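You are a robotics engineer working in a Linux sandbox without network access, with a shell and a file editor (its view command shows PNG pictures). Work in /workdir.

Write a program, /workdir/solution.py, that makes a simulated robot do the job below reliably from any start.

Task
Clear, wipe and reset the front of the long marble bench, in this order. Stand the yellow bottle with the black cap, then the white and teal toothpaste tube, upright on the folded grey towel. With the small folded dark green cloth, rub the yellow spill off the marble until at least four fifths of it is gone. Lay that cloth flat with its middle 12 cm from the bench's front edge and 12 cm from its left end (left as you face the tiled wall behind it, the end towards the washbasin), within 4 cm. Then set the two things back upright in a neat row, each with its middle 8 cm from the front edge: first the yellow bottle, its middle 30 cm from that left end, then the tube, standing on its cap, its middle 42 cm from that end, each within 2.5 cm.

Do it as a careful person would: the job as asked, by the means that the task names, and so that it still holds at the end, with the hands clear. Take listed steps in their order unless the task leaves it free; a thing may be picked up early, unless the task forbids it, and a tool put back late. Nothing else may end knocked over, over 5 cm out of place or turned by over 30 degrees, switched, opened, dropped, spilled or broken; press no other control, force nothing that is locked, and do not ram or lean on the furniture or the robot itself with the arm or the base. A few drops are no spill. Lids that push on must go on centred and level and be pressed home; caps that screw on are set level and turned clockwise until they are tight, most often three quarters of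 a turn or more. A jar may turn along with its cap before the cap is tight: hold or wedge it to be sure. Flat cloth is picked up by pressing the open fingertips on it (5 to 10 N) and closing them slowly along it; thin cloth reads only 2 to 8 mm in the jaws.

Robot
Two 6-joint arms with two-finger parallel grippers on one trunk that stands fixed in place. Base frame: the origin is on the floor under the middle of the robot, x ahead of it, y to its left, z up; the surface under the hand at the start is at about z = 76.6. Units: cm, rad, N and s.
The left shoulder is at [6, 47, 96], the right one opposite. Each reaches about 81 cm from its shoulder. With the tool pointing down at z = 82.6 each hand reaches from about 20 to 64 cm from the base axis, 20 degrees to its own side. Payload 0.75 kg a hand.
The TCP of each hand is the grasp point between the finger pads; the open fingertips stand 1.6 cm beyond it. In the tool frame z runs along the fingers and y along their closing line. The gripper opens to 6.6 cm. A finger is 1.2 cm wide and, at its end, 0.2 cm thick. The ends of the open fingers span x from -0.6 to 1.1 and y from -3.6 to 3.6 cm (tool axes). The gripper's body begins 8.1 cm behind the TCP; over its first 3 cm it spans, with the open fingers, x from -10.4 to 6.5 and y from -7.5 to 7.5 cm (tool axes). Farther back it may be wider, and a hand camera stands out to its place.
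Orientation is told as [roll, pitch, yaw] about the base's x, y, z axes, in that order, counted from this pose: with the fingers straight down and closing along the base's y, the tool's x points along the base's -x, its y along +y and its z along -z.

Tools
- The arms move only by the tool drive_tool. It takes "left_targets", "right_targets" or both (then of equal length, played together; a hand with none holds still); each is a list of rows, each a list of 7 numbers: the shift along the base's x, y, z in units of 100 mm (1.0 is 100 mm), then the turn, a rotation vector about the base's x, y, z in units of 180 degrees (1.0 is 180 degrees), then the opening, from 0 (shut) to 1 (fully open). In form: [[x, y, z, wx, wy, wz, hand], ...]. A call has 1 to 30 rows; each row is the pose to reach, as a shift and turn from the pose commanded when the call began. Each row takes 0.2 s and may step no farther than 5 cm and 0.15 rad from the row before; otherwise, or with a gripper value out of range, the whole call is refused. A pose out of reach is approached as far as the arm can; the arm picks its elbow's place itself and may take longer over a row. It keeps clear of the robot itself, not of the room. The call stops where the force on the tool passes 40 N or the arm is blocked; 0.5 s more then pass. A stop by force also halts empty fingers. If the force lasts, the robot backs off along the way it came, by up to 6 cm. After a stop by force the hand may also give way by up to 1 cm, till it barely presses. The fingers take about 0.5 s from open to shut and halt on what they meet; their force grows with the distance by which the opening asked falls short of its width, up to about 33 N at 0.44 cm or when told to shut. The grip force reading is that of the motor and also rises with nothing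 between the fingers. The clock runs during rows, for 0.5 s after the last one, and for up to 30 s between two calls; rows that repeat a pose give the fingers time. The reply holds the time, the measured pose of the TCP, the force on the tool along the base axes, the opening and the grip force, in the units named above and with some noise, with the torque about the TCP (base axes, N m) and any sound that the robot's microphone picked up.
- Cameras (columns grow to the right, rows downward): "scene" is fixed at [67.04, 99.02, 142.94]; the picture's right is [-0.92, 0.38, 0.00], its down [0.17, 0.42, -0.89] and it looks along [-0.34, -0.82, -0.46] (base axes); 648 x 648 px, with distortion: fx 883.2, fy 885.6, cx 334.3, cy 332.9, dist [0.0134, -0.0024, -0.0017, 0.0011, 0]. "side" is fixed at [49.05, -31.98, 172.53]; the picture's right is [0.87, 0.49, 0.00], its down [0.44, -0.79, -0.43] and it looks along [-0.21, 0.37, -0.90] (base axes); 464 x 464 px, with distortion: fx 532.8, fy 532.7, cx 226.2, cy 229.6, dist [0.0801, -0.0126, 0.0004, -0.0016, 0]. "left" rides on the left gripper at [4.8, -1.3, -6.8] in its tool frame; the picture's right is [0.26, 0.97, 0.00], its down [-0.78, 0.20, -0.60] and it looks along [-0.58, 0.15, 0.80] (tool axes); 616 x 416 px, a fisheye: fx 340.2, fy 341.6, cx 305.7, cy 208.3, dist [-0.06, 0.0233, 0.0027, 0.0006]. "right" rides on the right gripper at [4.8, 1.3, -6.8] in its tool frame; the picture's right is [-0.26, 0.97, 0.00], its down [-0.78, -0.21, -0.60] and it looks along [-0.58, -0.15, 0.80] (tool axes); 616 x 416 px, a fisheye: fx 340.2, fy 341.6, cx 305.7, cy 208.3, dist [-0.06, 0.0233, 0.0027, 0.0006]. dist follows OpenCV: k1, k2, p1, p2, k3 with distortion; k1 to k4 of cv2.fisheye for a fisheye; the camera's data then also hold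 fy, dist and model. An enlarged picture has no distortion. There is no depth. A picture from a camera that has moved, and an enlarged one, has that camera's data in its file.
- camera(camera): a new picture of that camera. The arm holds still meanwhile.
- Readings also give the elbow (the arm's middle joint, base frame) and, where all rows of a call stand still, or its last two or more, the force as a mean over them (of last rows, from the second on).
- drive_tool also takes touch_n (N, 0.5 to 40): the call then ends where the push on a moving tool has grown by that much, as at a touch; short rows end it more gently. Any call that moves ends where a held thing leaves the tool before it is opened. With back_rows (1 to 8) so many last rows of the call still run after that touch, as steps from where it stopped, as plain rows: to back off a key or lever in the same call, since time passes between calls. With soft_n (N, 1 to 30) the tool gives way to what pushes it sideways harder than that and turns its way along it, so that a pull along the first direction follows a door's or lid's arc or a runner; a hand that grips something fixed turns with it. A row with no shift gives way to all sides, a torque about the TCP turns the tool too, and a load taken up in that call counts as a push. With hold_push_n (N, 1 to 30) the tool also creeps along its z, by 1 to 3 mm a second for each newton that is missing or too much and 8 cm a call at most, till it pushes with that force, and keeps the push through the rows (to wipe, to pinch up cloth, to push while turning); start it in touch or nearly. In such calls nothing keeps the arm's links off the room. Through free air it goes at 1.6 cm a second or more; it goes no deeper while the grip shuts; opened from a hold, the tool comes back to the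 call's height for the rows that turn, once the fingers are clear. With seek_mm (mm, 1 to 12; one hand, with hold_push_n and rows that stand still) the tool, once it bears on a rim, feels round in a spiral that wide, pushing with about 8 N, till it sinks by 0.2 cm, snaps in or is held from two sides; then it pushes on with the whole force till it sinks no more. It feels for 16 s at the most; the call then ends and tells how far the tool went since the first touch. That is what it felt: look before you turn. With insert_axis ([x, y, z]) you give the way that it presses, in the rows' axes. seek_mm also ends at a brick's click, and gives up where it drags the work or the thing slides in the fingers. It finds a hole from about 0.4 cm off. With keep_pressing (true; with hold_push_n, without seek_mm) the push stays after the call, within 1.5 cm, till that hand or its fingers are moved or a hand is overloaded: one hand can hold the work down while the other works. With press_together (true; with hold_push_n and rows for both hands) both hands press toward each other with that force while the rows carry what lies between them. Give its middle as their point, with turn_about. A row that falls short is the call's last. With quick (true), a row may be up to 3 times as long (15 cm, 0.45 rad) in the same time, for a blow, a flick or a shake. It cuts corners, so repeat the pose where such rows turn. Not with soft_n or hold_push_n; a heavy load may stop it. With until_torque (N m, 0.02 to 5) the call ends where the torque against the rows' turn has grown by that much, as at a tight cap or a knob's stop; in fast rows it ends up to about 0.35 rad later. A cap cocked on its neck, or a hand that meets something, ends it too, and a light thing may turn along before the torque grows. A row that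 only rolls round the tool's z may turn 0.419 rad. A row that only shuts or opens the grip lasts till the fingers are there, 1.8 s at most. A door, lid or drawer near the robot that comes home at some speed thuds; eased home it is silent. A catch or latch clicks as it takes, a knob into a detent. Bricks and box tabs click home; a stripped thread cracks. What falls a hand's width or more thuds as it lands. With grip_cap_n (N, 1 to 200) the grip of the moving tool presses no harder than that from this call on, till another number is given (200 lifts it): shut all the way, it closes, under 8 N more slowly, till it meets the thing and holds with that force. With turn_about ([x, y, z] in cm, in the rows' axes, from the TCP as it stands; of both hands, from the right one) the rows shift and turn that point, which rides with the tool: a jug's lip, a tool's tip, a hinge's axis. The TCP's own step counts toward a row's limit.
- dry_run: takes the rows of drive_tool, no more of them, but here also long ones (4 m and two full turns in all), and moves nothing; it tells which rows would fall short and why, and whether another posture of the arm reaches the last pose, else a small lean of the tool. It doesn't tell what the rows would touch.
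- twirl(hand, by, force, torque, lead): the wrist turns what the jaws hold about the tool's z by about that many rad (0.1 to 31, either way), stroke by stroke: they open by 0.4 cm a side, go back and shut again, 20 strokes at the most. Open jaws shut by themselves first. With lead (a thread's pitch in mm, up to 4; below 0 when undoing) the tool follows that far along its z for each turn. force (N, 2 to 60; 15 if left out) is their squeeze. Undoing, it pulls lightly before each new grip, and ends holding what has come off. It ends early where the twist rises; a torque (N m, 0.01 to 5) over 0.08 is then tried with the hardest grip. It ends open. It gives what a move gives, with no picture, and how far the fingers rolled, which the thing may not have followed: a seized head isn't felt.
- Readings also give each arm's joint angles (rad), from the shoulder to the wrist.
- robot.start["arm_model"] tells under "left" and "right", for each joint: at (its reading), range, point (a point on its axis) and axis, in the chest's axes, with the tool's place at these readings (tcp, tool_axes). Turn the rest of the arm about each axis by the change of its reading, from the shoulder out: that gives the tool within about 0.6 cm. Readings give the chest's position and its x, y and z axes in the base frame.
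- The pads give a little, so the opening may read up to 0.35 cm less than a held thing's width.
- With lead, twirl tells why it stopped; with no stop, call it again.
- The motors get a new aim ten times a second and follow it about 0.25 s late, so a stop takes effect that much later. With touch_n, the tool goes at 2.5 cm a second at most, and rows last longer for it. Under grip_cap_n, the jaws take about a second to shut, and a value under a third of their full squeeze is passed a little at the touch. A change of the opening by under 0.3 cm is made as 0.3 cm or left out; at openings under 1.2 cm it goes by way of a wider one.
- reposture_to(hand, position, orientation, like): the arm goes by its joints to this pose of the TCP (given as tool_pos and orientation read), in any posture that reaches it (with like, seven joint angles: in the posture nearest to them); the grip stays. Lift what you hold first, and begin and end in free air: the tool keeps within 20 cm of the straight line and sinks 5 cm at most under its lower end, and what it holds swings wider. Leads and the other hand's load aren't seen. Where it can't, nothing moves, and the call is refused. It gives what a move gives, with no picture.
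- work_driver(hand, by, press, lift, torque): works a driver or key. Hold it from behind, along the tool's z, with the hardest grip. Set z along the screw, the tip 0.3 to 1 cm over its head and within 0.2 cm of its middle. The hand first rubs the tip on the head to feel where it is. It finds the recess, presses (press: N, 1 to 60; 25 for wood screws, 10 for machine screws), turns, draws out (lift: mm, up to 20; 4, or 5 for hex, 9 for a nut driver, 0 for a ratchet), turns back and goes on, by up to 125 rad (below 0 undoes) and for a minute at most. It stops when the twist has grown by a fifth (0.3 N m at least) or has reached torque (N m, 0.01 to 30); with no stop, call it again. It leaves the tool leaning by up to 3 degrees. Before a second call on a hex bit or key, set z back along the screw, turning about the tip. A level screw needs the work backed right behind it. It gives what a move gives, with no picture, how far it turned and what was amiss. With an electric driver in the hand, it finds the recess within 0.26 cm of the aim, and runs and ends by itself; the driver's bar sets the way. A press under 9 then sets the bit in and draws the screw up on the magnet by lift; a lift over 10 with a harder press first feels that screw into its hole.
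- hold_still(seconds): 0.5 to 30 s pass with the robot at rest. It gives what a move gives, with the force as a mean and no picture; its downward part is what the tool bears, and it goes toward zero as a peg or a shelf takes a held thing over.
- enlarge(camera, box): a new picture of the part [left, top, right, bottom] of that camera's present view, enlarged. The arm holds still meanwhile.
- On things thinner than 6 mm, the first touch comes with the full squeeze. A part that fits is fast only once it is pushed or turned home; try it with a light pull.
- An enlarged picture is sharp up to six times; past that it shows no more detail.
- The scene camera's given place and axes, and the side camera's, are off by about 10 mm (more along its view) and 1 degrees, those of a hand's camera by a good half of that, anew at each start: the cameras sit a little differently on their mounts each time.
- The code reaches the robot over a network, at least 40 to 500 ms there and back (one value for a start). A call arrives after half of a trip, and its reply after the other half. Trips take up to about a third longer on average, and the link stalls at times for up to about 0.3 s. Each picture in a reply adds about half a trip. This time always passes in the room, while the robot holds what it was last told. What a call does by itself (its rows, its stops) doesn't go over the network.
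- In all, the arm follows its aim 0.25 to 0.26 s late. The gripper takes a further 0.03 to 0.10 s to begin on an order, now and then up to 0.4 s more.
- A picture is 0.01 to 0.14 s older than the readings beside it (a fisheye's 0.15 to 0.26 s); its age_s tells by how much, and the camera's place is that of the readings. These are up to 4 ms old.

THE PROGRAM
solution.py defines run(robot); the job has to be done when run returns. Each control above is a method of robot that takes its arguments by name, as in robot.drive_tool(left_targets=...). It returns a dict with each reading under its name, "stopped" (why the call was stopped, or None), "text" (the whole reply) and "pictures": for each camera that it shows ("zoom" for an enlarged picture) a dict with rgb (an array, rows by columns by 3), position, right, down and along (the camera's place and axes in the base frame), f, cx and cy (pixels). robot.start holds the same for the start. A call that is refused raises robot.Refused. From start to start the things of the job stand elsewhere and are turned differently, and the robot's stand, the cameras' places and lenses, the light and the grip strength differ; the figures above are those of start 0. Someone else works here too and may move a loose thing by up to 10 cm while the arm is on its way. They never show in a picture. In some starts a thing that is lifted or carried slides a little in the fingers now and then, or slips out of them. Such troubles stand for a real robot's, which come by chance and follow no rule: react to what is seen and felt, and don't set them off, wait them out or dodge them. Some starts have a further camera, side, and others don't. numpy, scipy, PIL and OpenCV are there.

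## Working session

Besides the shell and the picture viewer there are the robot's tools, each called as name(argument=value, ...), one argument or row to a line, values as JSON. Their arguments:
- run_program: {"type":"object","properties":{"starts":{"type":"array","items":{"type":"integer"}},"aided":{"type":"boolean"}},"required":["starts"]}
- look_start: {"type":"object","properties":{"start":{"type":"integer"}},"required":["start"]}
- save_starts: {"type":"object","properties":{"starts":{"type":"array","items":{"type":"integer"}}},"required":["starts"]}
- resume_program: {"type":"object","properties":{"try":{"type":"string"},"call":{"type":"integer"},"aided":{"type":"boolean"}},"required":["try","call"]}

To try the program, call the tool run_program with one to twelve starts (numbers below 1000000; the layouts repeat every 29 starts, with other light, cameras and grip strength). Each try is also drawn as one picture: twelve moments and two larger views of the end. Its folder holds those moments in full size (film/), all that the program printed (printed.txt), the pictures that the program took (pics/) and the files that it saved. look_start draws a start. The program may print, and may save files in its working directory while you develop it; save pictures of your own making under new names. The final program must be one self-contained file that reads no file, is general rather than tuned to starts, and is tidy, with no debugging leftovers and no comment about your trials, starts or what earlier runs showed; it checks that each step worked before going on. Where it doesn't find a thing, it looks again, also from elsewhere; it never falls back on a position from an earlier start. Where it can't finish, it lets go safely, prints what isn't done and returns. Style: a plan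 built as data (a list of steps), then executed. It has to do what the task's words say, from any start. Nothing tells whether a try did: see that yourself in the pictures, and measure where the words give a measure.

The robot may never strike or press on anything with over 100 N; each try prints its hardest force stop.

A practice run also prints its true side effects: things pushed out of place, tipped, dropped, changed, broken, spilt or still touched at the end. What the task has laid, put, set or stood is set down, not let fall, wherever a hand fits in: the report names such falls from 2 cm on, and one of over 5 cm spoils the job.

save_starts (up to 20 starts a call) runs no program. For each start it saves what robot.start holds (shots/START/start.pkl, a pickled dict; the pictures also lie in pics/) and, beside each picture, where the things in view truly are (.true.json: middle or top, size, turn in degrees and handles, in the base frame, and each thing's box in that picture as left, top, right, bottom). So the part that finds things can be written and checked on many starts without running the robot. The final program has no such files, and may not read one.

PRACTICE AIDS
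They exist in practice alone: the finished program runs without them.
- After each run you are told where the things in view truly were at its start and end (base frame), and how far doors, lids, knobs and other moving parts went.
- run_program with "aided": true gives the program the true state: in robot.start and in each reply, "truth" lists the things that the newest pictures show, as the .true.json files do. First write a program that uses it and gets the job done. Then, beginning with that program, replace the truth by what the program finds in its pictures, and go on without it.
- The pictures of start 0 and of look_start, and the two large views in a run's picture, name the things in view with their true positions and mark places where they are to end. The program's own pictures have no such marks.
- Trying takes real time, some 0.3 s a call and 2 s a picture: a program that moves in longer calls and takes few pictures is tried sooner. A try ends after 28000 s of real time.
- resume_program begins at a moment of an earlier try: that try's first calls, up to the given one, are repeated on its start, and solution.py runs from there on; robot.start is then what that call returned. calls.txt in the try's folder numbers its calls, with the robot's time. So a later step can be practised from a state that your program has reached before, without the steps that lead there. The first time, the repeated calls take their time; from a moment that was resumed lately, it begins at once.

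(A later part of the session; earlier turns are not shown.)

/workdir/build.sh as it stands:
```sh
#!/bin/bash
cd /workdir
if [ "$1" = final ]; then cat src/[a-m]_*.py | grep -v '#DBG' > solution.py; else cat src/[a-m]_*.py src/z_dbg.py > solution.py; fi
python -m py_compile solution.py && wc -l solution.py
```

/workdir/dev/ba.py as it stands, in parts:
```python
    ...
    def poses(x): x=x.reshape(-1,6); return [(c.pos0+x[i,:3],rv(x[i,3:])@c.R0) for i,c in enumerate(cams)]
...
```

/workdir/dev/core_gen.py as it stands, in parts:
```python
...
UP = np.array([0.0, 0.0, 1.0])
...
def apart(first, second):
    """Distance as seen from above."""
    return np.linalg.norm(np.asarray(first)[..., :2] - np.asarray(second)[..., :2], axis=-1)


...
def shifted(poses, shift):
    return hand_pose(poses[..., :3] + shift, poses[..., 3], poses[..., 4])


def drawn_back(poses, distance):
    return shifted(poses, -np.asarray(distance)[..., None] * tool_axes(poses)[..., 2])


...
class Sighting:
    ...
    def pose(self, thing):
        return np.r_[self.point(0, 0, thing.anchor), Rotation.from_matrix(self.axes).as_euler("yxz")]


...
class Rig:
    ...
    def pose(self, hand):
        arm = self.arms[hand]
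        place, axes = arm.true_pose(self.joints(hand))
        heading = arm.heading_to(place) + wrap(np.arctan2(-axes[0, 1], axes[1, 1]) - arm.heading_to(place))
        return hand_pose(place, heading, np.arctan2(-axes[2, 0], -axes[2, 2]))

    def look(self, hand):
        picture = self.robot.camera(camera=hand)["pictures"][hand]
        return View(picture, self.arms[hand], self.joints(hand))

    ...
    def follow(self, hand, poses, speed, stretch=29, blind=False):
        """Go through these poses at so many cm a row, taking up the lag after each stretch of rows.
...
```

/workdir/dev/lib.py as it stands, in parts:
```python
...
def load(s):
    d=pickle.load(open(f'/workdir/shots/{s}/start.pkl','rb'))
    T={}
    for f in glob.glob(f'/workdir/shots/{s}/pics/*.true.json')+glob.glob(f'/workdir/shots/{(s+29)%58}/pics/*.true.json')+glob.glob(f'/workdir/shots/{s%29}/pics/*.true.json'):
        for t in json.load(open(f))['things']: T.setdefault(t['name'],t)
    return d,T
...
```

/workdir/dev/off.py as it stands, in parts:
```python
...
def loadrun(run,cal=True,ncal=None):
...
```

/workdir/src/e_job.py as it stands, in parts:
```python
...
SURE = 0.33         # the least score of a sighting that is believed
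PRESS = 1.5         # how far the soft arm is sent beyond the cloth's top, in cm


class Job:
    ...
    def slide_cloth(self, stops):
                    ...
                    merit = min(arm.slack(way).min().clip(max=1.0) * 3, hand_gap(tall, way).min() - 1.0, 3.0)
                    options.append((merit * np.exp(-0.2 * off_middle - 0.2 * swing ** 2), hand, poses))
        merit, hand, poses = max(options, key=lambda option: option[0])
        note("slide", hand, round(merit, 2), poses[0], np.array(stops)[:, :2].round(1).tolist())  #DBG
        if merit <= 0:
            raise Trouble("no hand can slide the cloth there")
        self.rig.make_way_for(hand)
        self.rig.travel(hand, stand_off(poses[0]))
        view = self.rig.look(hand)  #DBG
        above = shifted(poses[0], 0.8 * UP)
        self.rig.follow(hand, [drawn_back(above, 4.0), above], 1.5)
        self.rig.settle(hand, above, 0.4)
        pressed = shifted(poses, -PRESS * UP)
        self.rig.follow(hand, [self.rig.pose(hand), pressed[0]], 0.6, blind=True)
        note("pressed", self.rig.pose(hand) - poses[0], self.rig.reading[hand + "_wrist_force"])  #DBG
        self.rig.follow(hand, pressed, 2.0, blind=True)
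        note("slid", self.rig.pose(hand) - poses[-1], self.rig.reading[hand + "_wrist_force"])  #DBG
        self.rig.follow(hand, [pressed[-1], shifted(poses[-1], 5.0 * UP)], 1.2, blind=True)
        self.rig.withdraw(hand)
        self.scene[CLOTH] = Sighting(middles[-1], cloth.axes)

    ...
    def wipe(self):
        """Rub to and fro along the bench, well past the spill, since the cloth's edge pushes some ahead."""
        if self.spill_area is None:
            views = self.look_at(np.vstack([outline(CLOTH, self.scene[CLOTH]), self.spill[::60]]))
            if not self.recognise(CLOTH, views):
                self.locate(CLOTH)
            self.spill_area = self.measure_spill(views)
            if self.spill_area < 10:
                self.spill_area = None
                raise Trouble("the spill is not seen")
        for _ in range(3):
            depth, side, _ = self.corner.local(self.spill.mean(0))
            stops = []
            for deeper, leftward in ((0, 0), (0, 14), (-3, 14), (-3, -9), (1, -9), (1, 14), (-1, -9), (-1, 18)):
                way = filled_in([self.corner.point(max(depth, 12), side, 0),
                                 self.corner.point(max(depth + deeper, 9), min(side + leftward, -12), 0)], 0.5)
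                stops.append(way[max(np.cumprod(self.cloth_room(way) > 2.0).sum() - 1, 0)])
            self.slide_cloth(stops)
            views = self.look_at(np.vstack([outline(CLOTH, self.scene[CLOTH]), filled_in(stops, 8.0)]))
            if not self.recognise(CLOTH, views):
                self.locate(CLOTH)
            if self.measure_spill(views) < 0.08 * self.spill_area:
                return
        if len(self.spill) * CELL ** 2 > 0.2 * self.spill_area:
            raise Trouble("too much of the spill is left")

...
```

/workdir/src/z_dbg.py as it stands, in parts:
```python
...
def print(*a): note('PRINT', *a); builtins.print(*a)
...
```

```bash
cd /workdir && cat > dev/t14.py <<'E'
import sys; sys.path.insert(0,'dev')
from off import *
import pickle
log=pickle.load(open('runs/011_start1/log.pkl','rb'))
for i in (144,145,146,147,166,167,168,169,187,188):
    n,k,o=log[i]
    print(i,n,o['t'],o['left_tool_pos'],o['left_wrist_force'],o['left_joint angles'],o['stopped'])
print(np.array(log[146][1]['left_targets']).round(2))
E
python dev/t14.py; cat dev/off.py
```

```text
144 drive_tool 274.1 [55.13, 4.23, 81.0] [-13.7, 12.8, 5.3] [0.794, 0.869, 0.0, 1.21, -0.597, 0.466, 0.792] None
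145 drive_tool 275.8 [55.71, 3.86, 80.39] [-11.3, 11.3, 12.4] [0.791, 0.897, 0.0, 1.189, -0.63, 0.436, 0.815] None
146 drive_tool 282.6 [41.01, 12.82, 80.24] [10.6, -13.8, 2.8] [0.782, 0.661, 0.0, 1.466, -0.026, 1.0, 0.354] stopped in row 30 (left hand): the force on the tool passed its limit at 40 N (the readings are from after the stop); the commanded pose is now the measured one
147 drive_tool 284.7 [40.7, 13.58, 85.8] [-0.4, 0.2, -8.5] [0.775, 0.569, 0.0, 1.424, -0.021, 1.168, 0.344] None
166 drive_tool 326.8 [42.74, 12.53, 80.25] [3.8, -3.6, 19.8] [0.759, 0.705, 0.0, 1.382, -0.016, 1.038, -0.035] None
167 drive_tool 333.6 [43.68, 8.54, 80.3] [-1.6, -4.3, 13.2] [0.801, 0.73, 0.0, 1.339, -0.017, 0.92, -0.01] None
168 drive_tool 340.2 [42.07, 18.25, 80.24] [7.7, -11.4, 19.3] [0.675, 0.571, 0.0, 1.635, -0.007, 0.897, -0.134] None
169 drive_tool 342.1 [42.22, 28.07, 80.23] [7.7, -10.2, 21.6] [0.48, 0.442, 0.0, 1.876, 0.003, 0.792, -0.321] None
187 drive_tool 384.3 [42.58, 26.59, 80.2] [-0.6, -1.4, 24.7] [0.513, 0.475, 0.0, 1.815, -0.014, 0.838, -0.028] None
188 drive_tool 385.6 [41.88, 28.15, 80.22] [12.6, -12.8, 21.9] [0.487, 0.428, 0.0, 1.902, -0.009, 0.766, -0.079] None
[[-0.11  0.08  0.    0.01  0.02  0.    1.  ]
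 [-0.23  0.16  0.    0.02  0.04  0.    1.  ]
 [-0.34  0.23  0.    0.03  0.06  0.    1.  ]
 [-0.45  0.31 -0.    0.03  0.08  0.    1.  ]
 [-0.56  0.39 -0.    0.04  0.1   0.    1.  ]
 [-0.68  0.47 -0.    0.05  0.12  0.    1.  ]
 [-0.79  0.55 -0.01  0.06  0.14  0.    1.  ]
 [-0.9   0.63 -0.01  0.07  0.16  0.    1.  ]
 [-1.02  0.7  -0.01  0.08  0.18  0.    1.  ]
 [-1.13  0.78 -0.02  0.09  0.19  0.    1.  ]
 [-1.25  0.86 -0.02  0.09  0.21  0.    1.  ]
 [-1.25  1.04 -0.02  0.09  0.21  0.    1.  ]
 [-1.25  1.21 -0.02  0.09  0.21  0.    1.  ]
 [-1.25  1.39 -0.02  0.09  0.21  0.    1.  ]
 [-1.25  1.56 -0.02  0.09  0.21  0.    1.  ]
 [-1.25  1.74 -0.02  0.09  0.21  0.    1.  ]
 [-1.25  1.91 -0.03  0.09  0.21  0.    1.  ]
 [-1.25  2.08 -0.03  0.09  0.21  0.    1.  ]
 [-1.25  2.26 -0.03  0.09  0.21  0.    1.  ]
 [-1.4   2.26 -0.03  0.09  0.21  0.    1.  ]
 [-1.55  2.26 -0.03  0.09  0.21  0.    1.  ]
 [-1.55  2.07 -0.03  0.09  0.21  0.    1.  ]
 [-1.55  1.88 -0.03  0.09  0.21  0.    1.  ]
 [-1.55  1.69 -0.03  0.09  0.21  0.    1.  ]
 [-1.55  1.5  -0.03  0.09  0.21  0.    1.  ]
 [-1.55  1.31 -0.02  0.09  0.21  0.    1.  ]
 [-1.55  1.11 -0.02  0.09  0.21  0.    1.  ]
 [-1.55  0.92 -0.02  0.09  0.21  0.    1.  ]
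 [-1.55  0.73 -0.02  0.09  0.21  0.    1.  ]
 [-1.55  0.73 -0.02  0.09  0.21  0.    1.  ]]
import sys,os,pickle,time,json,glob
sys.path.insert(0,'/workdir/dev')
import numpy as np
np.set_printoptions(precision=2,suppress=True,linewidth=190)
_src=''.join(open(f).read() for f in sorted(glob.glob('/workdir/src/[a-m]_*.py')))
open('/workdir/dev/core_gen.py','w').write(_src)
from core_gen import *
import lib
View.project=lambda v,P: v.arm.lens.pixels((np.asarray(P,float)-v.place)@v.axes)
def loadrun(run,cal=True,ncal=None):
    log=pickle.load(open(run+'/log.pkl','rb')); st=log[0][2]
    arms={h:Arm(st,h) for h in HANDS}; views=[]
    if os.path.exists(run+'/err.pkl'):
        for h,e in pickle.load(open(run+'/err.pkl','rb')).items(): arms[h].errors=e
        cal=False
    elif os.path.exists(run+'/extra.pkl') and 'errors' in pickle.load(open(run+'/extra.pkl','rb')):
        for h,e in pickle.load(open(run+'/extra.pkl','rb'))['errors'].items(): arms[h].errors=e
        cal=False
    for i,(n,k,o) in enumerate(log):
        if 'left_tool_pos' in o: last=o
        for h,p in o.get('pictures',{}).items():
            if h in HANDS:
                v=View(p,arms[h],arms[h].read_joints(last)); v.i=i; v.width=last[h+'_width']; v.truth={t['name']:t for t in o.get('truth',[])}; views.append(v)
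    if cal:
        print(calibrate(arms,views[:ncal])); pickle.dump({h:arms[h].errors for h in HANDS},open(run+'/err.pkl','wb'))
        for v in views: v.update_pose()
    if len(views)>=22:
        for a in arms.values(): mask_fingers(a,views[:22])
    return log,arms,views
def truth(run): return lib.load(int(run.split('start')[-1].strip('/'))%29)[1]
def crop(v,P,half,out=300,draws=()):
    c=v.project(np.array(P,float)); s=out/(2*half)
    M=np.array([[s,0,out/2-s*c[0]],[0,s,out/2-s*c[1]]])
    im=cv2.warpAffine(v.rgb[:,:,::-1].copy(),M,(out,out),flags=cv2.INTER_CUBIC)
    for Q,col in draws:
        uv=v.project(Q)@M[:,:2].T+M[:,2]; cv2.polylines(im,[np.round(uv*16).astype(np.int32)],False,col,1,cv2.LINE_AA,4)
    return im
def mont(ims,cols,name='/workdir/dev/m.png'):
    ims=list(ims)
    while len(ims)%cols: ims.append(ims[0]*0)
    cv2.imwrite(name,np.vstack([np.hstack(ims[i:i+cols]) for i in range(0,len(ims),cols)]))
```

```bash
cd /workdir && cat > dev/t15.py <<'E'
import sys; sys.path.insert(0,'dev')
from off import *
for run,pairs,cl in (('runs/011_start1',[(88,89),(116,117)],[142,163,184]),('runs/011_start2',[(90,91),(119,120)],[143,163,183])):
    log,arms,views=loadrun(run)
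    print([ (v.i,v.arm.hand[0]) for v in views[22:]])
E
python dev/t15.py; cat dev/showlog.py
```

```text
[(46, 'l'), (47, 'r'), (52, 'l'), (57, 'l'), (58, 'r'), (68, 'l'), (69, 'r'), (73, 'l'), (74, 'r'), (80, 'r'), (88, 'r'), (89, 'l'), (98, 'l'), (99, 'r'), (103, 'l'), (104, 'r'), (109, 'r'), (116, 'r'), (117, 'l'), (129, 'l'), (130, 'r'), (133, 'l'), (135, 'l'), (138, 'r'), (140, 'r'), (143, 'l'), (151, 'r'), (153, 'r'), (155, 'r'), (158, 'l'), (160, 'l'), (162, 'l'), (164, 'l'), (174, 'l'), (176, 'l'), (179, 'r'), (181, 'r'), (184, 'l'), (193, 'l'), (195, 'l'), (198, 'r'), (200, 'r'), (204, 'l'), (205, 'r'), (211, 'r'), (219, 'r'), (220, 'l'), (230, 'l'), (231, 'r'), (236, 'l'), (237, 'r'), (242, 'r'), (249, 'r'), (250, 'l'), (260, 'l'), (261, 'r')]
[(46, 'l'), (47, 'r'), (53, 'l'), (56, 'l'), (57, 'r'), (66, 'l'), (67, 'r'), (71, 'l'), (72, 'r'), (78, 'r'), (90, 'r'), (91, 'l'), (100, 'l'), (101, 'r'), (105, 'l'), (106, 'r'), (111, 'r'), (119, 'r'), (120, 'l'), (129, 'l'), (130, 'r'), (133, 'l'), (135, 'l'), (138, 'r'), (140, 'r'), (143, 'l'), (154, 'l'), (156, 'l'), (159, 'r'), (161, 'r'), (164, 'l'), (173, 'l'), (175, 'l'), (178, 'r'), (180, 'r'), (183, 'l'), (192, 'l'), (194, 'l'), (197, 'r'), (199, 'r'), (203, 'l'), (204, 'r'), (210, 'r'), (218, 'r'), (219, 'l'), (233, 'l'), (234, 'r'), (239, 'l'), (240, 'r'), (246, 'r'), (254, 'r'), (255, 'l'), (265, 'l'), (266, 'r')]
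import sys; sys.path.insert(0,'/workdir/dev')
from lib import *
log=pickle.load(open(sys.argv[1]+'/log.pkl','rb'))
idx=[int(x) for x in sys.argv[2].split(',')] if len(sys.argv)>2 and sys.argv[2]!='all' else None
cols=int(sys.argv[3]) if len(sys.argv)>3 else 4; W=int(sys.argv[4]) if len(sys.argv)>4 else 400
ims=[]
for i,(n,k,o) in enumerate(log):
    if i==0 or (idx and i not in idx): continue
    for c,p in o.get('pictures',{}).items():
        im=p['rgb'][:,:,::-1]; s=min(W/im.shape[1],W*0.676/im.shape[0]) if c in('left','right') or len(sys.argv)<6 else W/im.shape[1]
        im=cv2.resize(im,None,fx=s,fy=s,interpolation=cv2.INTER_AREA)
        cv2.putText(im,f'{i} {c}',(5,20),0,0.6,(0,0,255),2); ims.append(im)
H=max(i.shape[0] for i in ims)
ims=[np.pad(i[:,:W],((0,H-i.shape[0]),(0,W-i[:,:W].shape[1]),(0,0))) for i in ims]
while len(ims)%cols: ims.append(ims[0]*0)
cv2.imwrite('/workdir/dev/m.png',np.vstack([np.hstack(ims[i:i+cols]) for i in range(0,len(ims),cols)]))
```

```bash
cd /workdir && python dev/showlog.py runs/011_start2 78,90,91,111,119,120,143,164,183,210,218,219 3 420
```

```text
(no output)
```

View /workdir/dev/m.png

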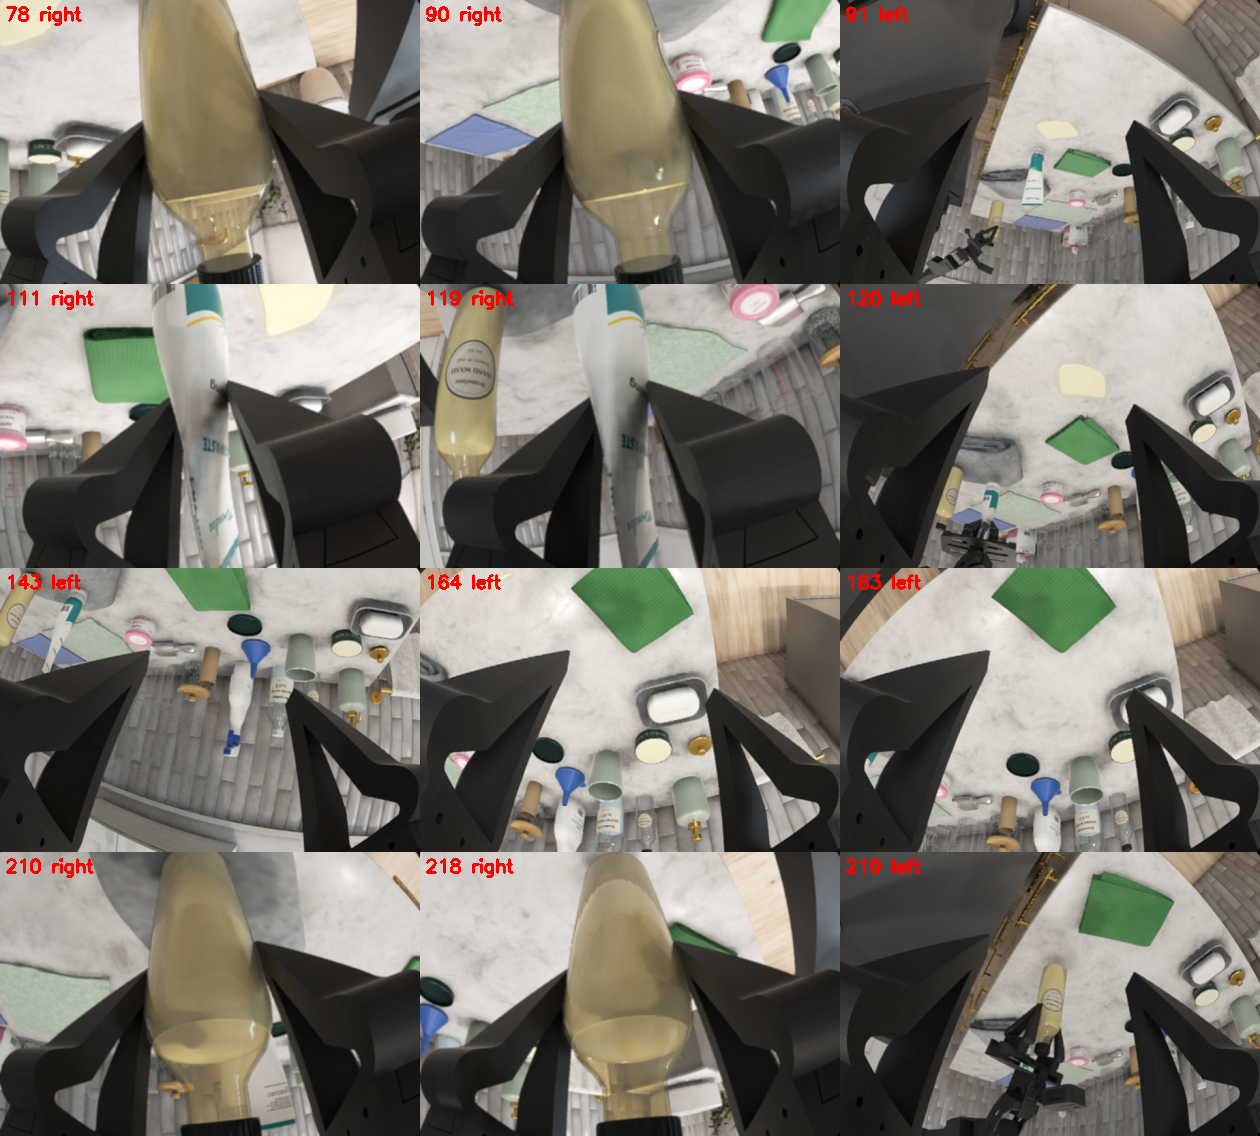

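```bash
cd /workdir && python - <<'E'
s=open('src/e_job.py').read()
s=s.replace("PRESS = 1.5         # how far the soft arm is sent beyond the cloth's top, in cm\n","PRESS = 0.022       # how far the soft arm is sent beyond the cloth's top, for each cm of reach\n")
s=s.replace("""        pressed = shifted(poses, -PRESS * UP)
        self.rig.follow(hand, [self.rig.pose(hand), pressed[0]], 0.6, blind=True)
""","""        pressed = shifted(poses, -PRESS * apart(poses[0], self.rig.arms[hand].shoulder) * UP)
        self.rig.follow(hand, [self.rig.pose(hand), pressed[0]], 0.6, blind=True)
""")
s=s.replace("self.rig.follow(hand, pressed, 2.0, blind=True)","self.rig.follow(hand, pressed, 1.6, blind=True)")
s=s.replace("((0, 0), (0, 14), (-3, 14),","((0, -9), (0, 14), (-3, 14),")
s=s.replace("""        self.rig.follow(hand, [drawn_back(above, 4.0), above], 1.5)
""","""        self.rig.follow(hand, [drawn_back(above, 7.0)], 1.5)
        view = self.rig.look(hand)  #DBG
        self.rig.follow(hand, [above], 1.5)
""")
s=s.replace("        view = self.rig.look(hand)  #DBG\n        above","        above")
open('src/e_job.py','w').write(s)
E
./build.sh
```

```text
1216 solution.py
```

run_program(
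  starts=[0,3,4,5,6,7,8,9],
  aided=true,
)

```text
start 0: the program ran to its end; ended at 479 s after 252 calls; force stops 0; side effects: none; picture: runs/012_start0/film.png
truly, at the start (base frame, cm): hand wash bottle middle [37.7, 23.9, 85.0], turned 7.0 degrees; folded hand towel middle [31.9, -23.3, 79.3], turned 86.0 degrees; toothpaste tube middle [37.3, 3.2, 84.8], turned -124.0 degrees; folded cleaning cloth middle [51.0, 4.0, 77.6], turned 0.0 degrees; front of the bench top [36.0, -25.0, 76.6], turned 0.0 degrees; bottle cap middle [37.7, 23.9, 93.0], turned 7.0 degrees
truly, at the end (base frame, cm): hand wash bottle middle [30.9, 11.9, 85.0], turned -1.0 degrees; folded hand towel middle [31.7, -23.2, 79.3], turned 85.0 degrees; toothpaste tube middle [30.6, -0.2, 84.8], turned -121.0 degrees; folded cleaning cloth middle [35.7, 29.7, 77.6], turned 53.0 degrees; front of the bench top [36.0, -25.0, 76.6], turned 0.0 degrees; bottle cap middle [30.9, 11.9, 93.0], turned -1.0 degrees
truly, parts that move: top centre drawer slides from 0 (shut) to 420 (open) mm: 0 at the start, 0 to 0 on the way, 0 at the end; top left drawer slides from 0 (shut) to 420 (open) mm: 0 at the start, 0 to 0 on the way, 0 at the end; soap pump slides from 0 (shut) to 13 (open) mm: -0 at the start, -0 to -0 on the way, -0 at the end
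The job is done.

start 3: the program ran to its end; ended at 553 s after 249 calls; force stops 0; side effects: none; picture: runs/012_start3/film.png
truly, at the start (base frame, cm): hand wash bottle middle [36.5, 18.6, 85.0], turned -22.0 degrees; folded hand towel middle [33.1, -20.2, 79.3], turned -7.0 degrees; toothpaste tube middle [36.4, -1.2, 84.8], turned 105.0 degrees; folded cleaning cloth middle [51.2, 1.6, 77.6], turned 91.0 degrees; bottle cap middle [36.5, 18.6, 93.0], turned -22.0 degrees; bar of soap middle [58.0, 28.0, 79.0], turned -90.0 degrees; soap dish middle [58.0, 28.0, 77.8], turned -90.0 degrees; lid middle [60.0, -24.0, 81.4], turned -90.0 degrees; face cream jar middle [60.0, -24.0, 79.1], turned -90.0 degrees; open tin of marble wax middle [67.5, 22.5, 78.1], turned -90.0 degrees; lid of the wax tin middle [64.0, 0.0, 77.0], turned 0.0 degrees; top left drawer middle [45.1, 13.4, 62.8], slid to 0.0 (shut 0.0, open 42.0); rinsing beaker middle [70.0, 12.0, 81.0], turned 0.0 degrees; basin plug middle [71.0, 32.0, 78.1], turned 0.0 degrees
truly, at the end (base frame, cm): hand wash bottle middle [31.1, 7.7, 85.0], turned -69.0 degrees; folded hand towel middle [33.1, -20.2, 79.3], turned -7.0 degrees; toothpaste tube middle [30.9, -4.9, 84.8], turned 62.0 degrees; folded cleaning cloth middle [36.7, 25.2, 77.6], turned 100.0 degrees; front of the bench top [36.0, -30.0, 76.6], turned 0.0 degrees; bottle cap middle [31.1, 7.7, 93.0], turned -69.0 degrees
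truly, parts that move: top left drawer slides from 0 (shut) to 420 (open) mm: 0 at the start, 0 to 0 on the way, 0 at the end; top centre drawer slides from 0 (shut) to 420 (open) mm: 0 at the start, 0 to 0 on the way, 0 at the end; soap pump slides from 0 (shut) to 13 (open) mm: -0 at the start, -0 to -0 on the way, -0 at the end; spray bottle trigger turns from 0 (shut) to 20 (open) degrees: -0 at the start, -0 to -0 on the way, -0 at the end; middle left drawer slides from 0 (shut) to 420 (open) mm: 0 at the start, 0 to 0 on the way, 0 at the end
The job is done.

start 4: the simulator could not run this start; take another

start 5: the program ran to its end; ended at 613 s after 275 calls; force stops 0; side effects: none; picture: runs/012_start5/film.png
truly, at the start (base frame, cm): hand wash bottle middle [39.2, 22.6, 85.0], turned 146.0 degrees; folded hand towel middle [35.6, -19.6, 79.3], turned 16.0 degrees; toothpaste tube middle [38.4, 2.1, 84.8], turned 67.0 degrees; folded cleaning cloth middle [51.0, 4.0, 77.6], turned 0.0 degrees; front of the bench top [36.0, -25.0, 76.6], turned 0.0 degrees; bottle cap middle [39.2, 22.6, 93.0], turned 146.0 degrees; lid middle [60.0, -19.0, 81.4], turned -90.0 degrees; face cream jar middle [60.0, -19.0, 79.1], turned -90.0 degrees; lid of the wax tin middle [64.0, 5.0, 77.0], turned 0.0 degrees; bar of soap middle [58.0, 33.0, 79.0], turned -90.0 degrees; soap dish middle [58.0, 33.0, 77.8], turned -90.0 degrees
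truly, at the end (base frame, cm): hand wash bottle middle [31.1, 11.9, 85.0], turned 169.0 degrees; folded hand towel middle [35.5, -19.7, 79.3], turned 16.0 degrees; toothpaste tube middle [31.2, 0.3, 84.8], turned 64.0 degrees; folded cleaning cloth middle [35.7, 29.8, 77.6], turned 32.0 degrees; bottle cap middle [31.1, 11.9, 93.0], turned 169.0 degrees
truly, parts that move: top centre drawer slides from 0 (shut) to 420 (open) mm: 0 at the start, 0 to 0 on the way, 0 at the end; top left drawer slides from 0 (shut) to 420 (open) mm: 0 at the start, 0 to 0 on the way, 0 at the end; soap pump slides from 0 (shut) to 13 (open) mm: -0 at the start, -0 to -0 on the way, -0 at the end; spray bottle trigger turns from 0 (shut) to 20 (open) degrees: -0 at the start, -0 to -0 on the way, -0 at the end
set the tube back: the right hand was stopped: stopped in row 6 (right hand): the held thing left the tool; the commanded pose is now the measured one
The job is done.

start 6: the program ran to its end; ended at 471 s after 225 calls; force stops 0; side effects: none; picture: runs/012_start6/film.png
truly, at the start (base frame, cm): hand wash bottle middle [38.2, 13.1, 85.0], turned -89.0 degrees; folded hand towel middle [35.6, -30.1, 79.3], turned -104.0 degrees; toothpaste tube middle [38.0, -6.0, 84.8], turned 0.0 degrees; folded cleaning cloth middle [51.0, -6.0, 77.6], turned 0.0 degrees; front of the bench top [36.0, -35.0, 76.6], turned 0.0 degrees; bottle cap middle [38.2, 13.1, 93.0], turned -89.0 degrees; lid middle [60.0, -29.0, 81.4], turned -90.0 degrees; face cream jar middle [60.0, -29.0, 79.1], turned -90.0 degrees; bar of soap middle [58.0, 23.0, 79.0], turned -90.0 degrees; soap dish middle [58.0, 23.0, 77.8], turned -90.0 degrees; lid of the wax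 tin middle [64.0, -5.0, 77.0], turned 0.0 degrees; top left drawer middle [45.1, 8.4, 62.8], slid to 0.0 (shut 0.0, open 42.0); open tin of marble wax middle [67.5, 17.5, 78.1], turned -90.0 degrees; rinsing beaker middle [70.0, 7.0, 81.0], turned 0.0 degrees; top centre drawer middle [45.2, -35.0, 62.7], slid to 0.0 (shut 0.0, open 42.0); salts scoop middle [71.5, -27.0, 78.1], turned 85.0 degrees
truly, at the end (base frame, cm): hand wash bottle middle [31.4, 3.0, 85.0], turned -126.0 degrees; folded hand towel middle [35.6, -30.2, 79.3], turned -104.0 degrees; toothpaste tube middle [31.3, -9.3, 84.8], turned 57.0 degrees; folded cleaning cloth middle [35.2, 19.8, 77.6], turned 39.0 degrees; front of the bench top [36.0, -35.0, 76.6], turned 0.0 degrees; bottle cap middle [31.4, 3.0, 93.0], turned -126.0 degrees
truly, parts that move: top left drawer slides from 0 (shut) to 420 (open) mm: 0 at the start, 0 to 0 on the way, 0 at the end; top centre drawer slides from 0 (shut) to 420 (open) mm: 0 at the start, 0 to 0 on the way, 0 at the end; spray bottle trigger turns from 0 (shut) to 20 (open) degrees: -0 at the start, -0 to -0 on the way, -0 at the end; soap pump slides from 0 (shut) to 13 (open) mm: -0 at the start, -0 to -0 on the way, -0 at the end
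The job is done.

start 7: the program ran to its end; ended at 566 s after 292 calls; force stops 0; side effects: none; picture: runs/012_start7/film.png
truly, at the start (base frame, cm): hand wash bottle middle [43.9, 18.9, 85.0], turned -131.0 degrees; folded hand towel middle [38.4, -25.4, 79.3], turned -162.0 degrees; toothpaste tube middle [43.0, -1.0, 84.8], turned 0.0 degrees; folded cleaning cloth middle [56.0, -1.0, 77.6], turned 0.0 degrees; front of the bench top [41.0, -30.0, 76.6], turned 0.0 degrees; bottle cap middle [43.9, 18.9, 93.0], turned -131.0 degrees; bar of soap middle [63.0, 28.0, 79.0], turned -90.0 degrees; soap dish middle [63.0, 28.0, 77.8], turned -90.0 degrees; top left drawer middle [50.1, 13.4, 62.8], slid to 0.0 (shut 0.0, open 42.0)
truly, at the end (base frame, cm): hand wash bottle middle [36.1, 7.7, 85.0], turned -164.0 degrees; folded hand towel middle [38.5, -25.1, 79.3], turned -162.0 degrees; toothpaste tube middle [36.1, -4.9, 84.8], turned -129.0 degrees; folded cleaning cloth middle [40.4, 25.1, 77.6], turned 25.0 degrees; front of the bench top [41.0, -30.0, 76.6], turned 0.0 degrees; bottle cap middle [36.1, 7.7, 93.0], turned -164.0 degrees
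truly, parts that move: top left drawer slides from 0 (shut) to 420 (open) mm: 0 at the start, 0 to 0 on the way, 0 at the end; top centre drawer slides from 0 (shut) to 420 (open) mm: 0 at the start, 0 to 0 on the way, 0 at the end; spray bottle trigger turns from 0 (shut) to 20 (open) degrees: -0 at the start, -0 to -0 on the way, -0 at the end; middle left drawer slides from 0 (shut) to 420 (open) mm: 0 at the start, 0 to 0 on the way, 0 at the end; soap pump slides from 0 (shut) to 13 (open) mm: -0 at the start, -0 to -0 on the way, -0 at the end
stand the bottle on the towel: the right hand was stopped: stopped in row 3 (right hand): the held thing left the tool; the commanded pose is now the measured one
The job is done.

start 8: the simulator could not run this start; take another

start 9: the simulator could not run this start; take another
```

```bash
cd /workdir; ls runs; free -g; df -h . | tail -1; ls runs/012_start4 runs/012_start8 2>&1 | head; grep -B8 -A14 "left the tool" runs/012_start5/out.txt | cut -c1-200 | head -40; echo ------; grep -B8 -A22 "TEXT" runs/012_start7/out.txt | cut -c1-200 | head -50
```

```text
003_start0
004_start1
004_start2
004_start3
004_start4
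004_start5
004_start7
005_start1
006_start1
007_start1
008_start1
009_start1
010_start1
010_start2
011_start1
011_start2
012_start0
012_start3
012_start4
012_start5
012_start6
012_start7
012_start8
012_start9
               total        used        free      shared  buff/cache   available
Mem:               3           0           3           0           0           3
Swap:              0           0           0
/dev/vda        252G  3.1G   79G   4% /
runs/012_start4:
out.txt
pics
printed.txt
solution.py

runs/012_start8:
out.txt
pics
printed.txt
[209 464s]    down -0.11 -0.5 [1.6, 4.1, 5.7]
[210 466s]    down -0.1 0.0 [3.1, 4.0, 7.2]
[210 466s] held bottle right [31.35 12.31 87.4   1.16  0.62] w 4.55 | truth@210 fwd/side/up [-0.3   0.15 -2.4 ] tilt 1 foot 76.6
[215 473s] confirm bottle [31.33 12.14 76.6 ] yaw 157 tilt 0 s 0.73 | truth@215 err [0.23 0.24 0.  ] yaw 169.0 tilt 0
[215 473s] ===== set the tube back
[215 473s] leg tube right [ 40.95 -18.32  93.     2.     0.44] [31.2   0.2  87.5   1.08  0.44] [2.66 2.18]
[221 489s] confirm tube [ 41.08 -18.36  82.1 ] yaw 124 tilt 0 s 0.54 | truth@221 err [ 0.28  0.14 -0.05] yaw 124.0 tilt 0
[225 500s] held tube right [ 40.71 -18.21  92.66   2.     0.44] w 2.18 | truth@225 fwd/side/up [-0.35  0.17 -2.26] tilt 0 foot 82.1
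[227 504s]    TEXT ['stopped in row 6 (right hand): the held thing left the tool; the commanded pose is now the measured one']
[227 504s] PRINT set the tube back: the right hand was stopped: stopped in row 6 (right hand): the held thing left the tool; the commanded pose is now the measured one
[244 542s] found bottle [31.32 11.99 76.6 ] yaw 0 tilt 0 s 0.59 | truth@244 err [0.22 0.09 0.  ] yaw 169.0 tilt 0
[244 542s] found tube [ 40.64 -18.77  82.1 ] yaw 117 tilt 0 s 0.69 | truth@244 err [ 0.14  0.23 -0.05] yaw 115.0 tilt 0
[244 542s] found towel [ 35.  -19.4  76.6] yaw 15 tilt 0 s 0.71 | truth@244 err [-0.6   0.2   0.05] yaw 16.0 tilt 0
[244 542s] found cloth [35.6 29.8 76.6] yaw 35 tilt 0 s 0.88 | truth@244 err [-0.1  0.   0. ] yaw 32.0 tilt 0
[244 542s] leg tube right [ 40.64 -18.77  93.     1.86   0.44] [31.2   0.2  87.5   1.08  0.44] [2.65 2.31]
[249 559s] confirm tube [ 40.78 -19.03  82.1 ] yaw 116 tilt 0 s 0.42 | truth@249 err [ 0.28 -0.03 -0.05] yaw 115.0 tilt 0
[253 570s] held tube right [ 40.77 -18.86  92.86   1.86   0.44] w 2.08 | truth@253 fwd/side/up [ 0.04  0.27 -2.46] tilt 0 foot 82.1
[256 575s] held tube right [ 40.76 -18.89  96.01   1.86   0.43] w 2.08 | truth@256 fwd/side/up [ 0.07  0.26 -2.51] tilt 0 foot 85.3
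[261 582s] held tube right [31.03 -0.08 89.84  1.08  0.42] w 2.08 | truth@261 fwd/side/up [-0.03  0.02 -2.34] tilt 1 foot 79.2
[263 587s] held tube right [31.3   0.37 88.95  1.07  0.44] w 2.08 | truth@263 fwd/side/up [-0.06 -0.03 -2.45] tilt 1 foot 78.2
[264 589s]    down 0.85 -0.6 [1.4, 1.8, 4.3]
[265 590s]    down 0.33 -0.52 [2.6, 4.8, 5.5]
[266 592s]    down -0.09 -0.43 [2.9, 3.5, 5.5]
[267 594s]    down -0.22 -0.13 [0.3, 1.1, 7.2]
------
[61 103s]    down 0.69 -0.56 [2.1, -2.2, 6.0]
[62 104s]    down 0.21 -0.48 [1.6, -4.1, 5.8]
[63 106s]    down 0.14 -0.07 [1.8, -2.5, 9.4]
[63 106s] held bottle left [34.12 13.87 87.64 -0.87  0.45] w 4.64 | truth@63 fwd/side/up [-0.22  0.42 -2.54] tilt 2 foot 76.6
[68 111s] confirm bottle [33.95 14.09 76.6 ] yaw 40 tilt 0 s 0.55 | truth@68 err [-0.35 -0.01  0.  ] yaw -144.0 tilt 0
[68 111s] leg bottle right [33.95 14.09 87.5   1.14  0.7 ] [ 32.69 -27.62  93.     0.1    0.7 ] [1.56 2.44]
[73 121s] confirm bottle [34.09 14.   76.6 ] yaw 40 tilt 0 s 0.58 | truth@73 err [-0.21 -0.1   0.  ] yaw -144.0 tilt 0
[77 129s] held bottle right [34.27 14.17 87.49  1.14  0.71] w 4.61 | truth@77 fwd/side/up [-0.05 -0.06 -2.49] tilt 0 foot 76.6
[80 133s]    TEXT ['stopped in row 3 (right hand): the held thing left the tool; the commanded pose is now the measured one']
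[80 133s] PRINT stand the bottle on the towel: the right hand was stopped: stopped in row 3 (right hand): the held thing left the tool; the commanded pose is now the measured one
[97 166s] found bottle [34.14 14.62 76.6 ] yaw 0 tilt 0 s 0.62 | truth@97 err [-0.46 -0.08  0.  ] yaw -143.0 tilt 0
[97 166s] found tube [42.58 -1.1  76.6 ] yaw -0 tilt 0 s 0.54 | truth@97 err [-0.42 -0.1   0.05] yaw 0.0 tilt 0
[97 166s] found towel [ 38.  -25.8  76.6] yaw 15 tilt 0 s 0.72 | truth@97 err [-0.4  -0.4   0.05] yaw -162.0 tilt 0
[97 166s] found cloth [55.4 -1.  76.6] yaw 0 tilt 0 s 0.82 | truth@97 err [-0.6  0.   0. ] yaw 0.0 tilt 0
[97 166s] leg bottle right [34.14 14.62 87.5   1.14  0.7 ] [ 32.69 -27.22  93.     0.11   0.7 ] [1.38 1.97]
[102 184s] confirm bottle [34.21 14.37 76.6 ] yaw 0 tilt 0 s 0.56 | truth@102 err [-0.39 -0.33  0.  ] yaw -143.0 tilt 0
[106 193s] held bottle right [34.45 14.54 87.63  1.14  0.7 ] w 4.67 | truth@106 fwd/side/up [ 0.21 -0.07 -2.63] tilt 0 foot 76.6
[110 198s] held bottle right [34.59 14.74 90.93  1.14  0.71] w 4.64 | truth@110 fwd/side/up [ 0.29  0.01 -2.63] tilt 2 foot 79.8
[120 216s] held bottle right [ 32.73 -27.25  96.25   0.11   0.7 ] w 4.61 | truth@120 fwd/side/up [ 0.29  0.12 -2.95] tilt 2 foot 84.8
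[122 219s] held bottle right [ 32.49 -27.32  93.93   0.11   0.69] w 4.61 | truth@122 fwd/side/up [ 0.32  0.08 -2.93] tilt 1 foot 82.5
[123 221s]    down 0.67 -0.27 [-2.2, -4.5, 2.1]
[124 222s]    down 0.43 -0.24 [0.0, 0.2, 7.9]
[125 224s]    down 0.46 0.03 [-1.4, 1.7, 11.9]
[126 225s]    down 0.4 -0.06 [-3.0, -1.7, 17.9]
[127 226s]    down 0.26 -0.14 [-2.3, -3.5, 20.7]
[128 228s]    down -0.34 -0.61 [-2.6, -3.4, 19.4]
[129 229s]    down -0.93 -0.58 [0.5, -2.0, 19.5]
[130 231s]    down -1.38 -0.46 [-0.9, -2.1, 19.2]
[130 231s] held bottle right [ 33.43 -26.73  91.62   0.12   0.74] w 4.55 | truth@130 fwd/side/up [-0.11  0.15 -1.12] tilt 0 foot 82.1
[135 236s] confirm bottle [ 32.9  -26.68  82.1 ] yaw 97 tilt 0 s 0.64 | truth@135 err [-0.5  -0.08 -0.  ] yaw 165.0 tilt 0
[135 236s] ===== stand the tube on the towel
--
[162 284s]    down 0.77 0.03 [8.3, 1.1, 12.3]
[163 286s]    down 0.7 -0.07 [11.8, 1.2, 16.6]
[164 287s]    down 0.67 -0.03 [6.9, 0.1, 19.2]
[165 288s]    down 0.61 -0.07 [6.3, 0.2, 22.9]
[166 290s]    down 0.48 -0.12 [6.9, -1.4, 24.5]
[167 291s]    down 0.33 -0.15 [4.2, -2.4, 28.6]
[168 293s]    down 0.12 -0.21 [1.6, -2.5, 28.4]
[168 293s] held tube right [ 43.82 -23.72  93.12   2.1    0.54] w 2.0 | truth@168 fwd/side/up [ 0.22 -0.45 -2.62] tilt 4 foot 82.0
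[169 295s]    TEXT ["right hand out of reach, approached as far as the arm can: row 1 (row 1: the arm can't take that pose from this posture; short by 0.0 cm and 0.07 rad)"]
[173 300s] confirm tube [ 43.35 -23.91  82.1 ] yaw 122 tilt 0 s 0.35 | truth@173 err [-0.55 -0.11 -0.05] yaw 121.0 tilt 0
[173 300s] ===== rub the spill off
[183 324s] found cloth [55.4 -1.  76.6] yaw 0 tilt 0 s 0.88 | truth@183 err [-0.6  0.   0. ] yaw 0.0 tilt 0
[183 324s] spill 66.40000000000002 [41.79  7.96 76.6 ] 3.5200000000000005
[183 324s] slide left 2.95 [55.11 -0.85 80.46 -0.47  0.73] [[41.8, -1.0], [41.8, 22.0], [38.8, 22.0], [38.8, -1.0], [42.8, -1.0], [42.8, 22.0], [40.8, -1.0], [40.8, 24.8]]
[189 345s] pressed [ 0.41 -0.25  0.02 -0.01  0.02] [-15.2, 17.1, 13.3]
[194 378s] slid [ 0.53 -1.17  0.17 -0.01  0.04] [11.3, -12.2, 14.1]
[206 404s] found cloth [43.2 23.8 76.6] yaw 25 tilt 0 s 0.87 | truth@206 err [-0.5 -0.1  0. ] yaw 25.0 tilt 0
[206 404s] spill 0.0 0 5.6800000000000015
```

```bash
cd /workdir && for s in 4 8 9; do echo "== $s"; tail -3 runs/012_start$s/out.txt | cut -c1-200; cat runs/012_start$s/printed.txt | tail -5; ls runs/012_start$s/pics | wc -l; done; grep -E "held|down" runs/012_start7/out.txt | sed -n '28,100p' | cut -c1-170 | grep -v down; tail -1 runs/012_start*/out.txt | cut -c1-100; du -sh runs/012_start7/*
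```

```text
== 4
[42 77s] found cloth [51.   4.4 76.6] yaw 0 tilt 0 s 0.86 | truth@42 err [0.  0.4 0. ] yaw 0.0 tilt 0
[42 77s] ===== stand the bottle on the towel
[42 77s] leg bottle left [36.99 22.43 87.5  -0.8   0.44] [30.    0.   87.5  -0.18  0.44] [2.51 1.23]
52
== 8
[42 80s] corner  [23.  37.4 76.6] yaw 0 tilt 0 s 0.87 | err [0.  0.4]
[42 80s] found bottle [37.99 17.46 76.6 ] yaw 0 tilt 0 s 0.72 | truth@42 err [-0.01  0.46  0.  ] yaw 0.0 tilt 0
[42 80s] found tube [37.23 -0.21 76.6 ] yaw 10 tilt 0 s 0.66 | truth@42 err [0.13 0.49 0.05] yaw 10.0 tilt 0
48
== 9
[42 89s] found cloth [55.6 -0.4 76.6] yaw 0 tilt 0 s 0.82 | truth@42 err [-0.4  0.6  0. ] yaw 0.0 tilt 0
[42 89s] ===== stand the bottle on the towel
[42 89s] leg bottle left [41.63 17.65 87.5  -0.69  0.44] [34.   14.   87.5  -0.87  0.44] [3.16 1.15]
48
[160 282s] held tube right [ 43.25 -24.44  94.04   2.11   0.52] w 1.86 | truth@160 fwd/side/up [ 0.33 -0.49 -3.34] tilt 2 foot 82.3
[168 293s] held tube right [ 43.82 -23.72  93.12   2.1    0.54] w 2.0 | truth@168 fwd/side/up [ 0.22 -0.45 -2.62] tilt 4 foot 82.0
[234 467s] held bottle right [ 32.7  -26.84  92.81   0.64   0.44] w 4.58 | truth@234 fwd/side/up [ 0.74 -0.01 -2.21] tilt 1 foot 82.1
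[236 470s] held bottle right [ 32.44 -26.97  95.43   0.65   0.4 ] w 4.58 | truth@236 fwd/side/up [ 0.31 -0.02 -4.03] tilt 0 foot 83.0
[243 480s] held bottle right [35.7   6.85 90.38  1.07  0.43] w 4.58 | truth@243 fwd/side/up [ 0.4  -0.01 -3.98] tilt 2 foot 77.9
[246 485s] held bottle right [35.68  6.97 89.04  1.07  0.45] w 4.58 | truth@246 fwd/side/up [ 0.44 -0.12 -3.94] tilt 3 foot 76.5
[254 497s] held bottle right [35.98  7.49 88.19  1.07  0.5 ] w 4.49 | truth@254 fwd/side/up [ 0.38 -0.04 -3.19] tilt 1 foot 76.6
[270 530s] held tube right [ 43.46 -24.14  92.86  -0.76   0.44] w 2.15 | truth@270 fwd/side/up [ 0.01  0.48 -2.46] tilt 0 foot 82.1
[273 533s] held tube right [ 43.65 -23.95  96.3   -0.75   0.44] w 2.09 | truth@273 fwd/side/up [ 0.02  0.5  -2.5 ] tilt 1 foot 85.5
[280 544s] held tube right [35.42 -5.01 90.35  0.96  0.43] w 2.09 | truth@280 fwd/side/up [ 0.19 -0.08 -2.65] tilt 0 foot 79.5
[281 546s] held tube right [35.67 -4.95 88.91  0.97  0.44] w 2.09 | truth@281 fwd/side/up [ 0.25 -0.11 -2.51] tilt 1 foot 78.1
[285 553s] held tube right [35.83 -5.01 87.37  0.96  0.46] w 2.09 | truth@285 fwd/side/up [ 0.27 -0.02 -2.47] tilt 1 foot 76.6
8.0K	runs/012_start7/calls.txt
4.0K	runs/012_start7/extra.pkl
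2.3M	runs/012_start7/film
1.2M	runs/012_start7/film.png
62M	runs/012_start7/log.pkl
12K	runs/012_start7/out.txt
29M	runs/012_start7/pics
4.0K	runs/012_start7/printed.txt
60K	runs/012_start7/solution.pytail: option used in invalid context -- 1
```

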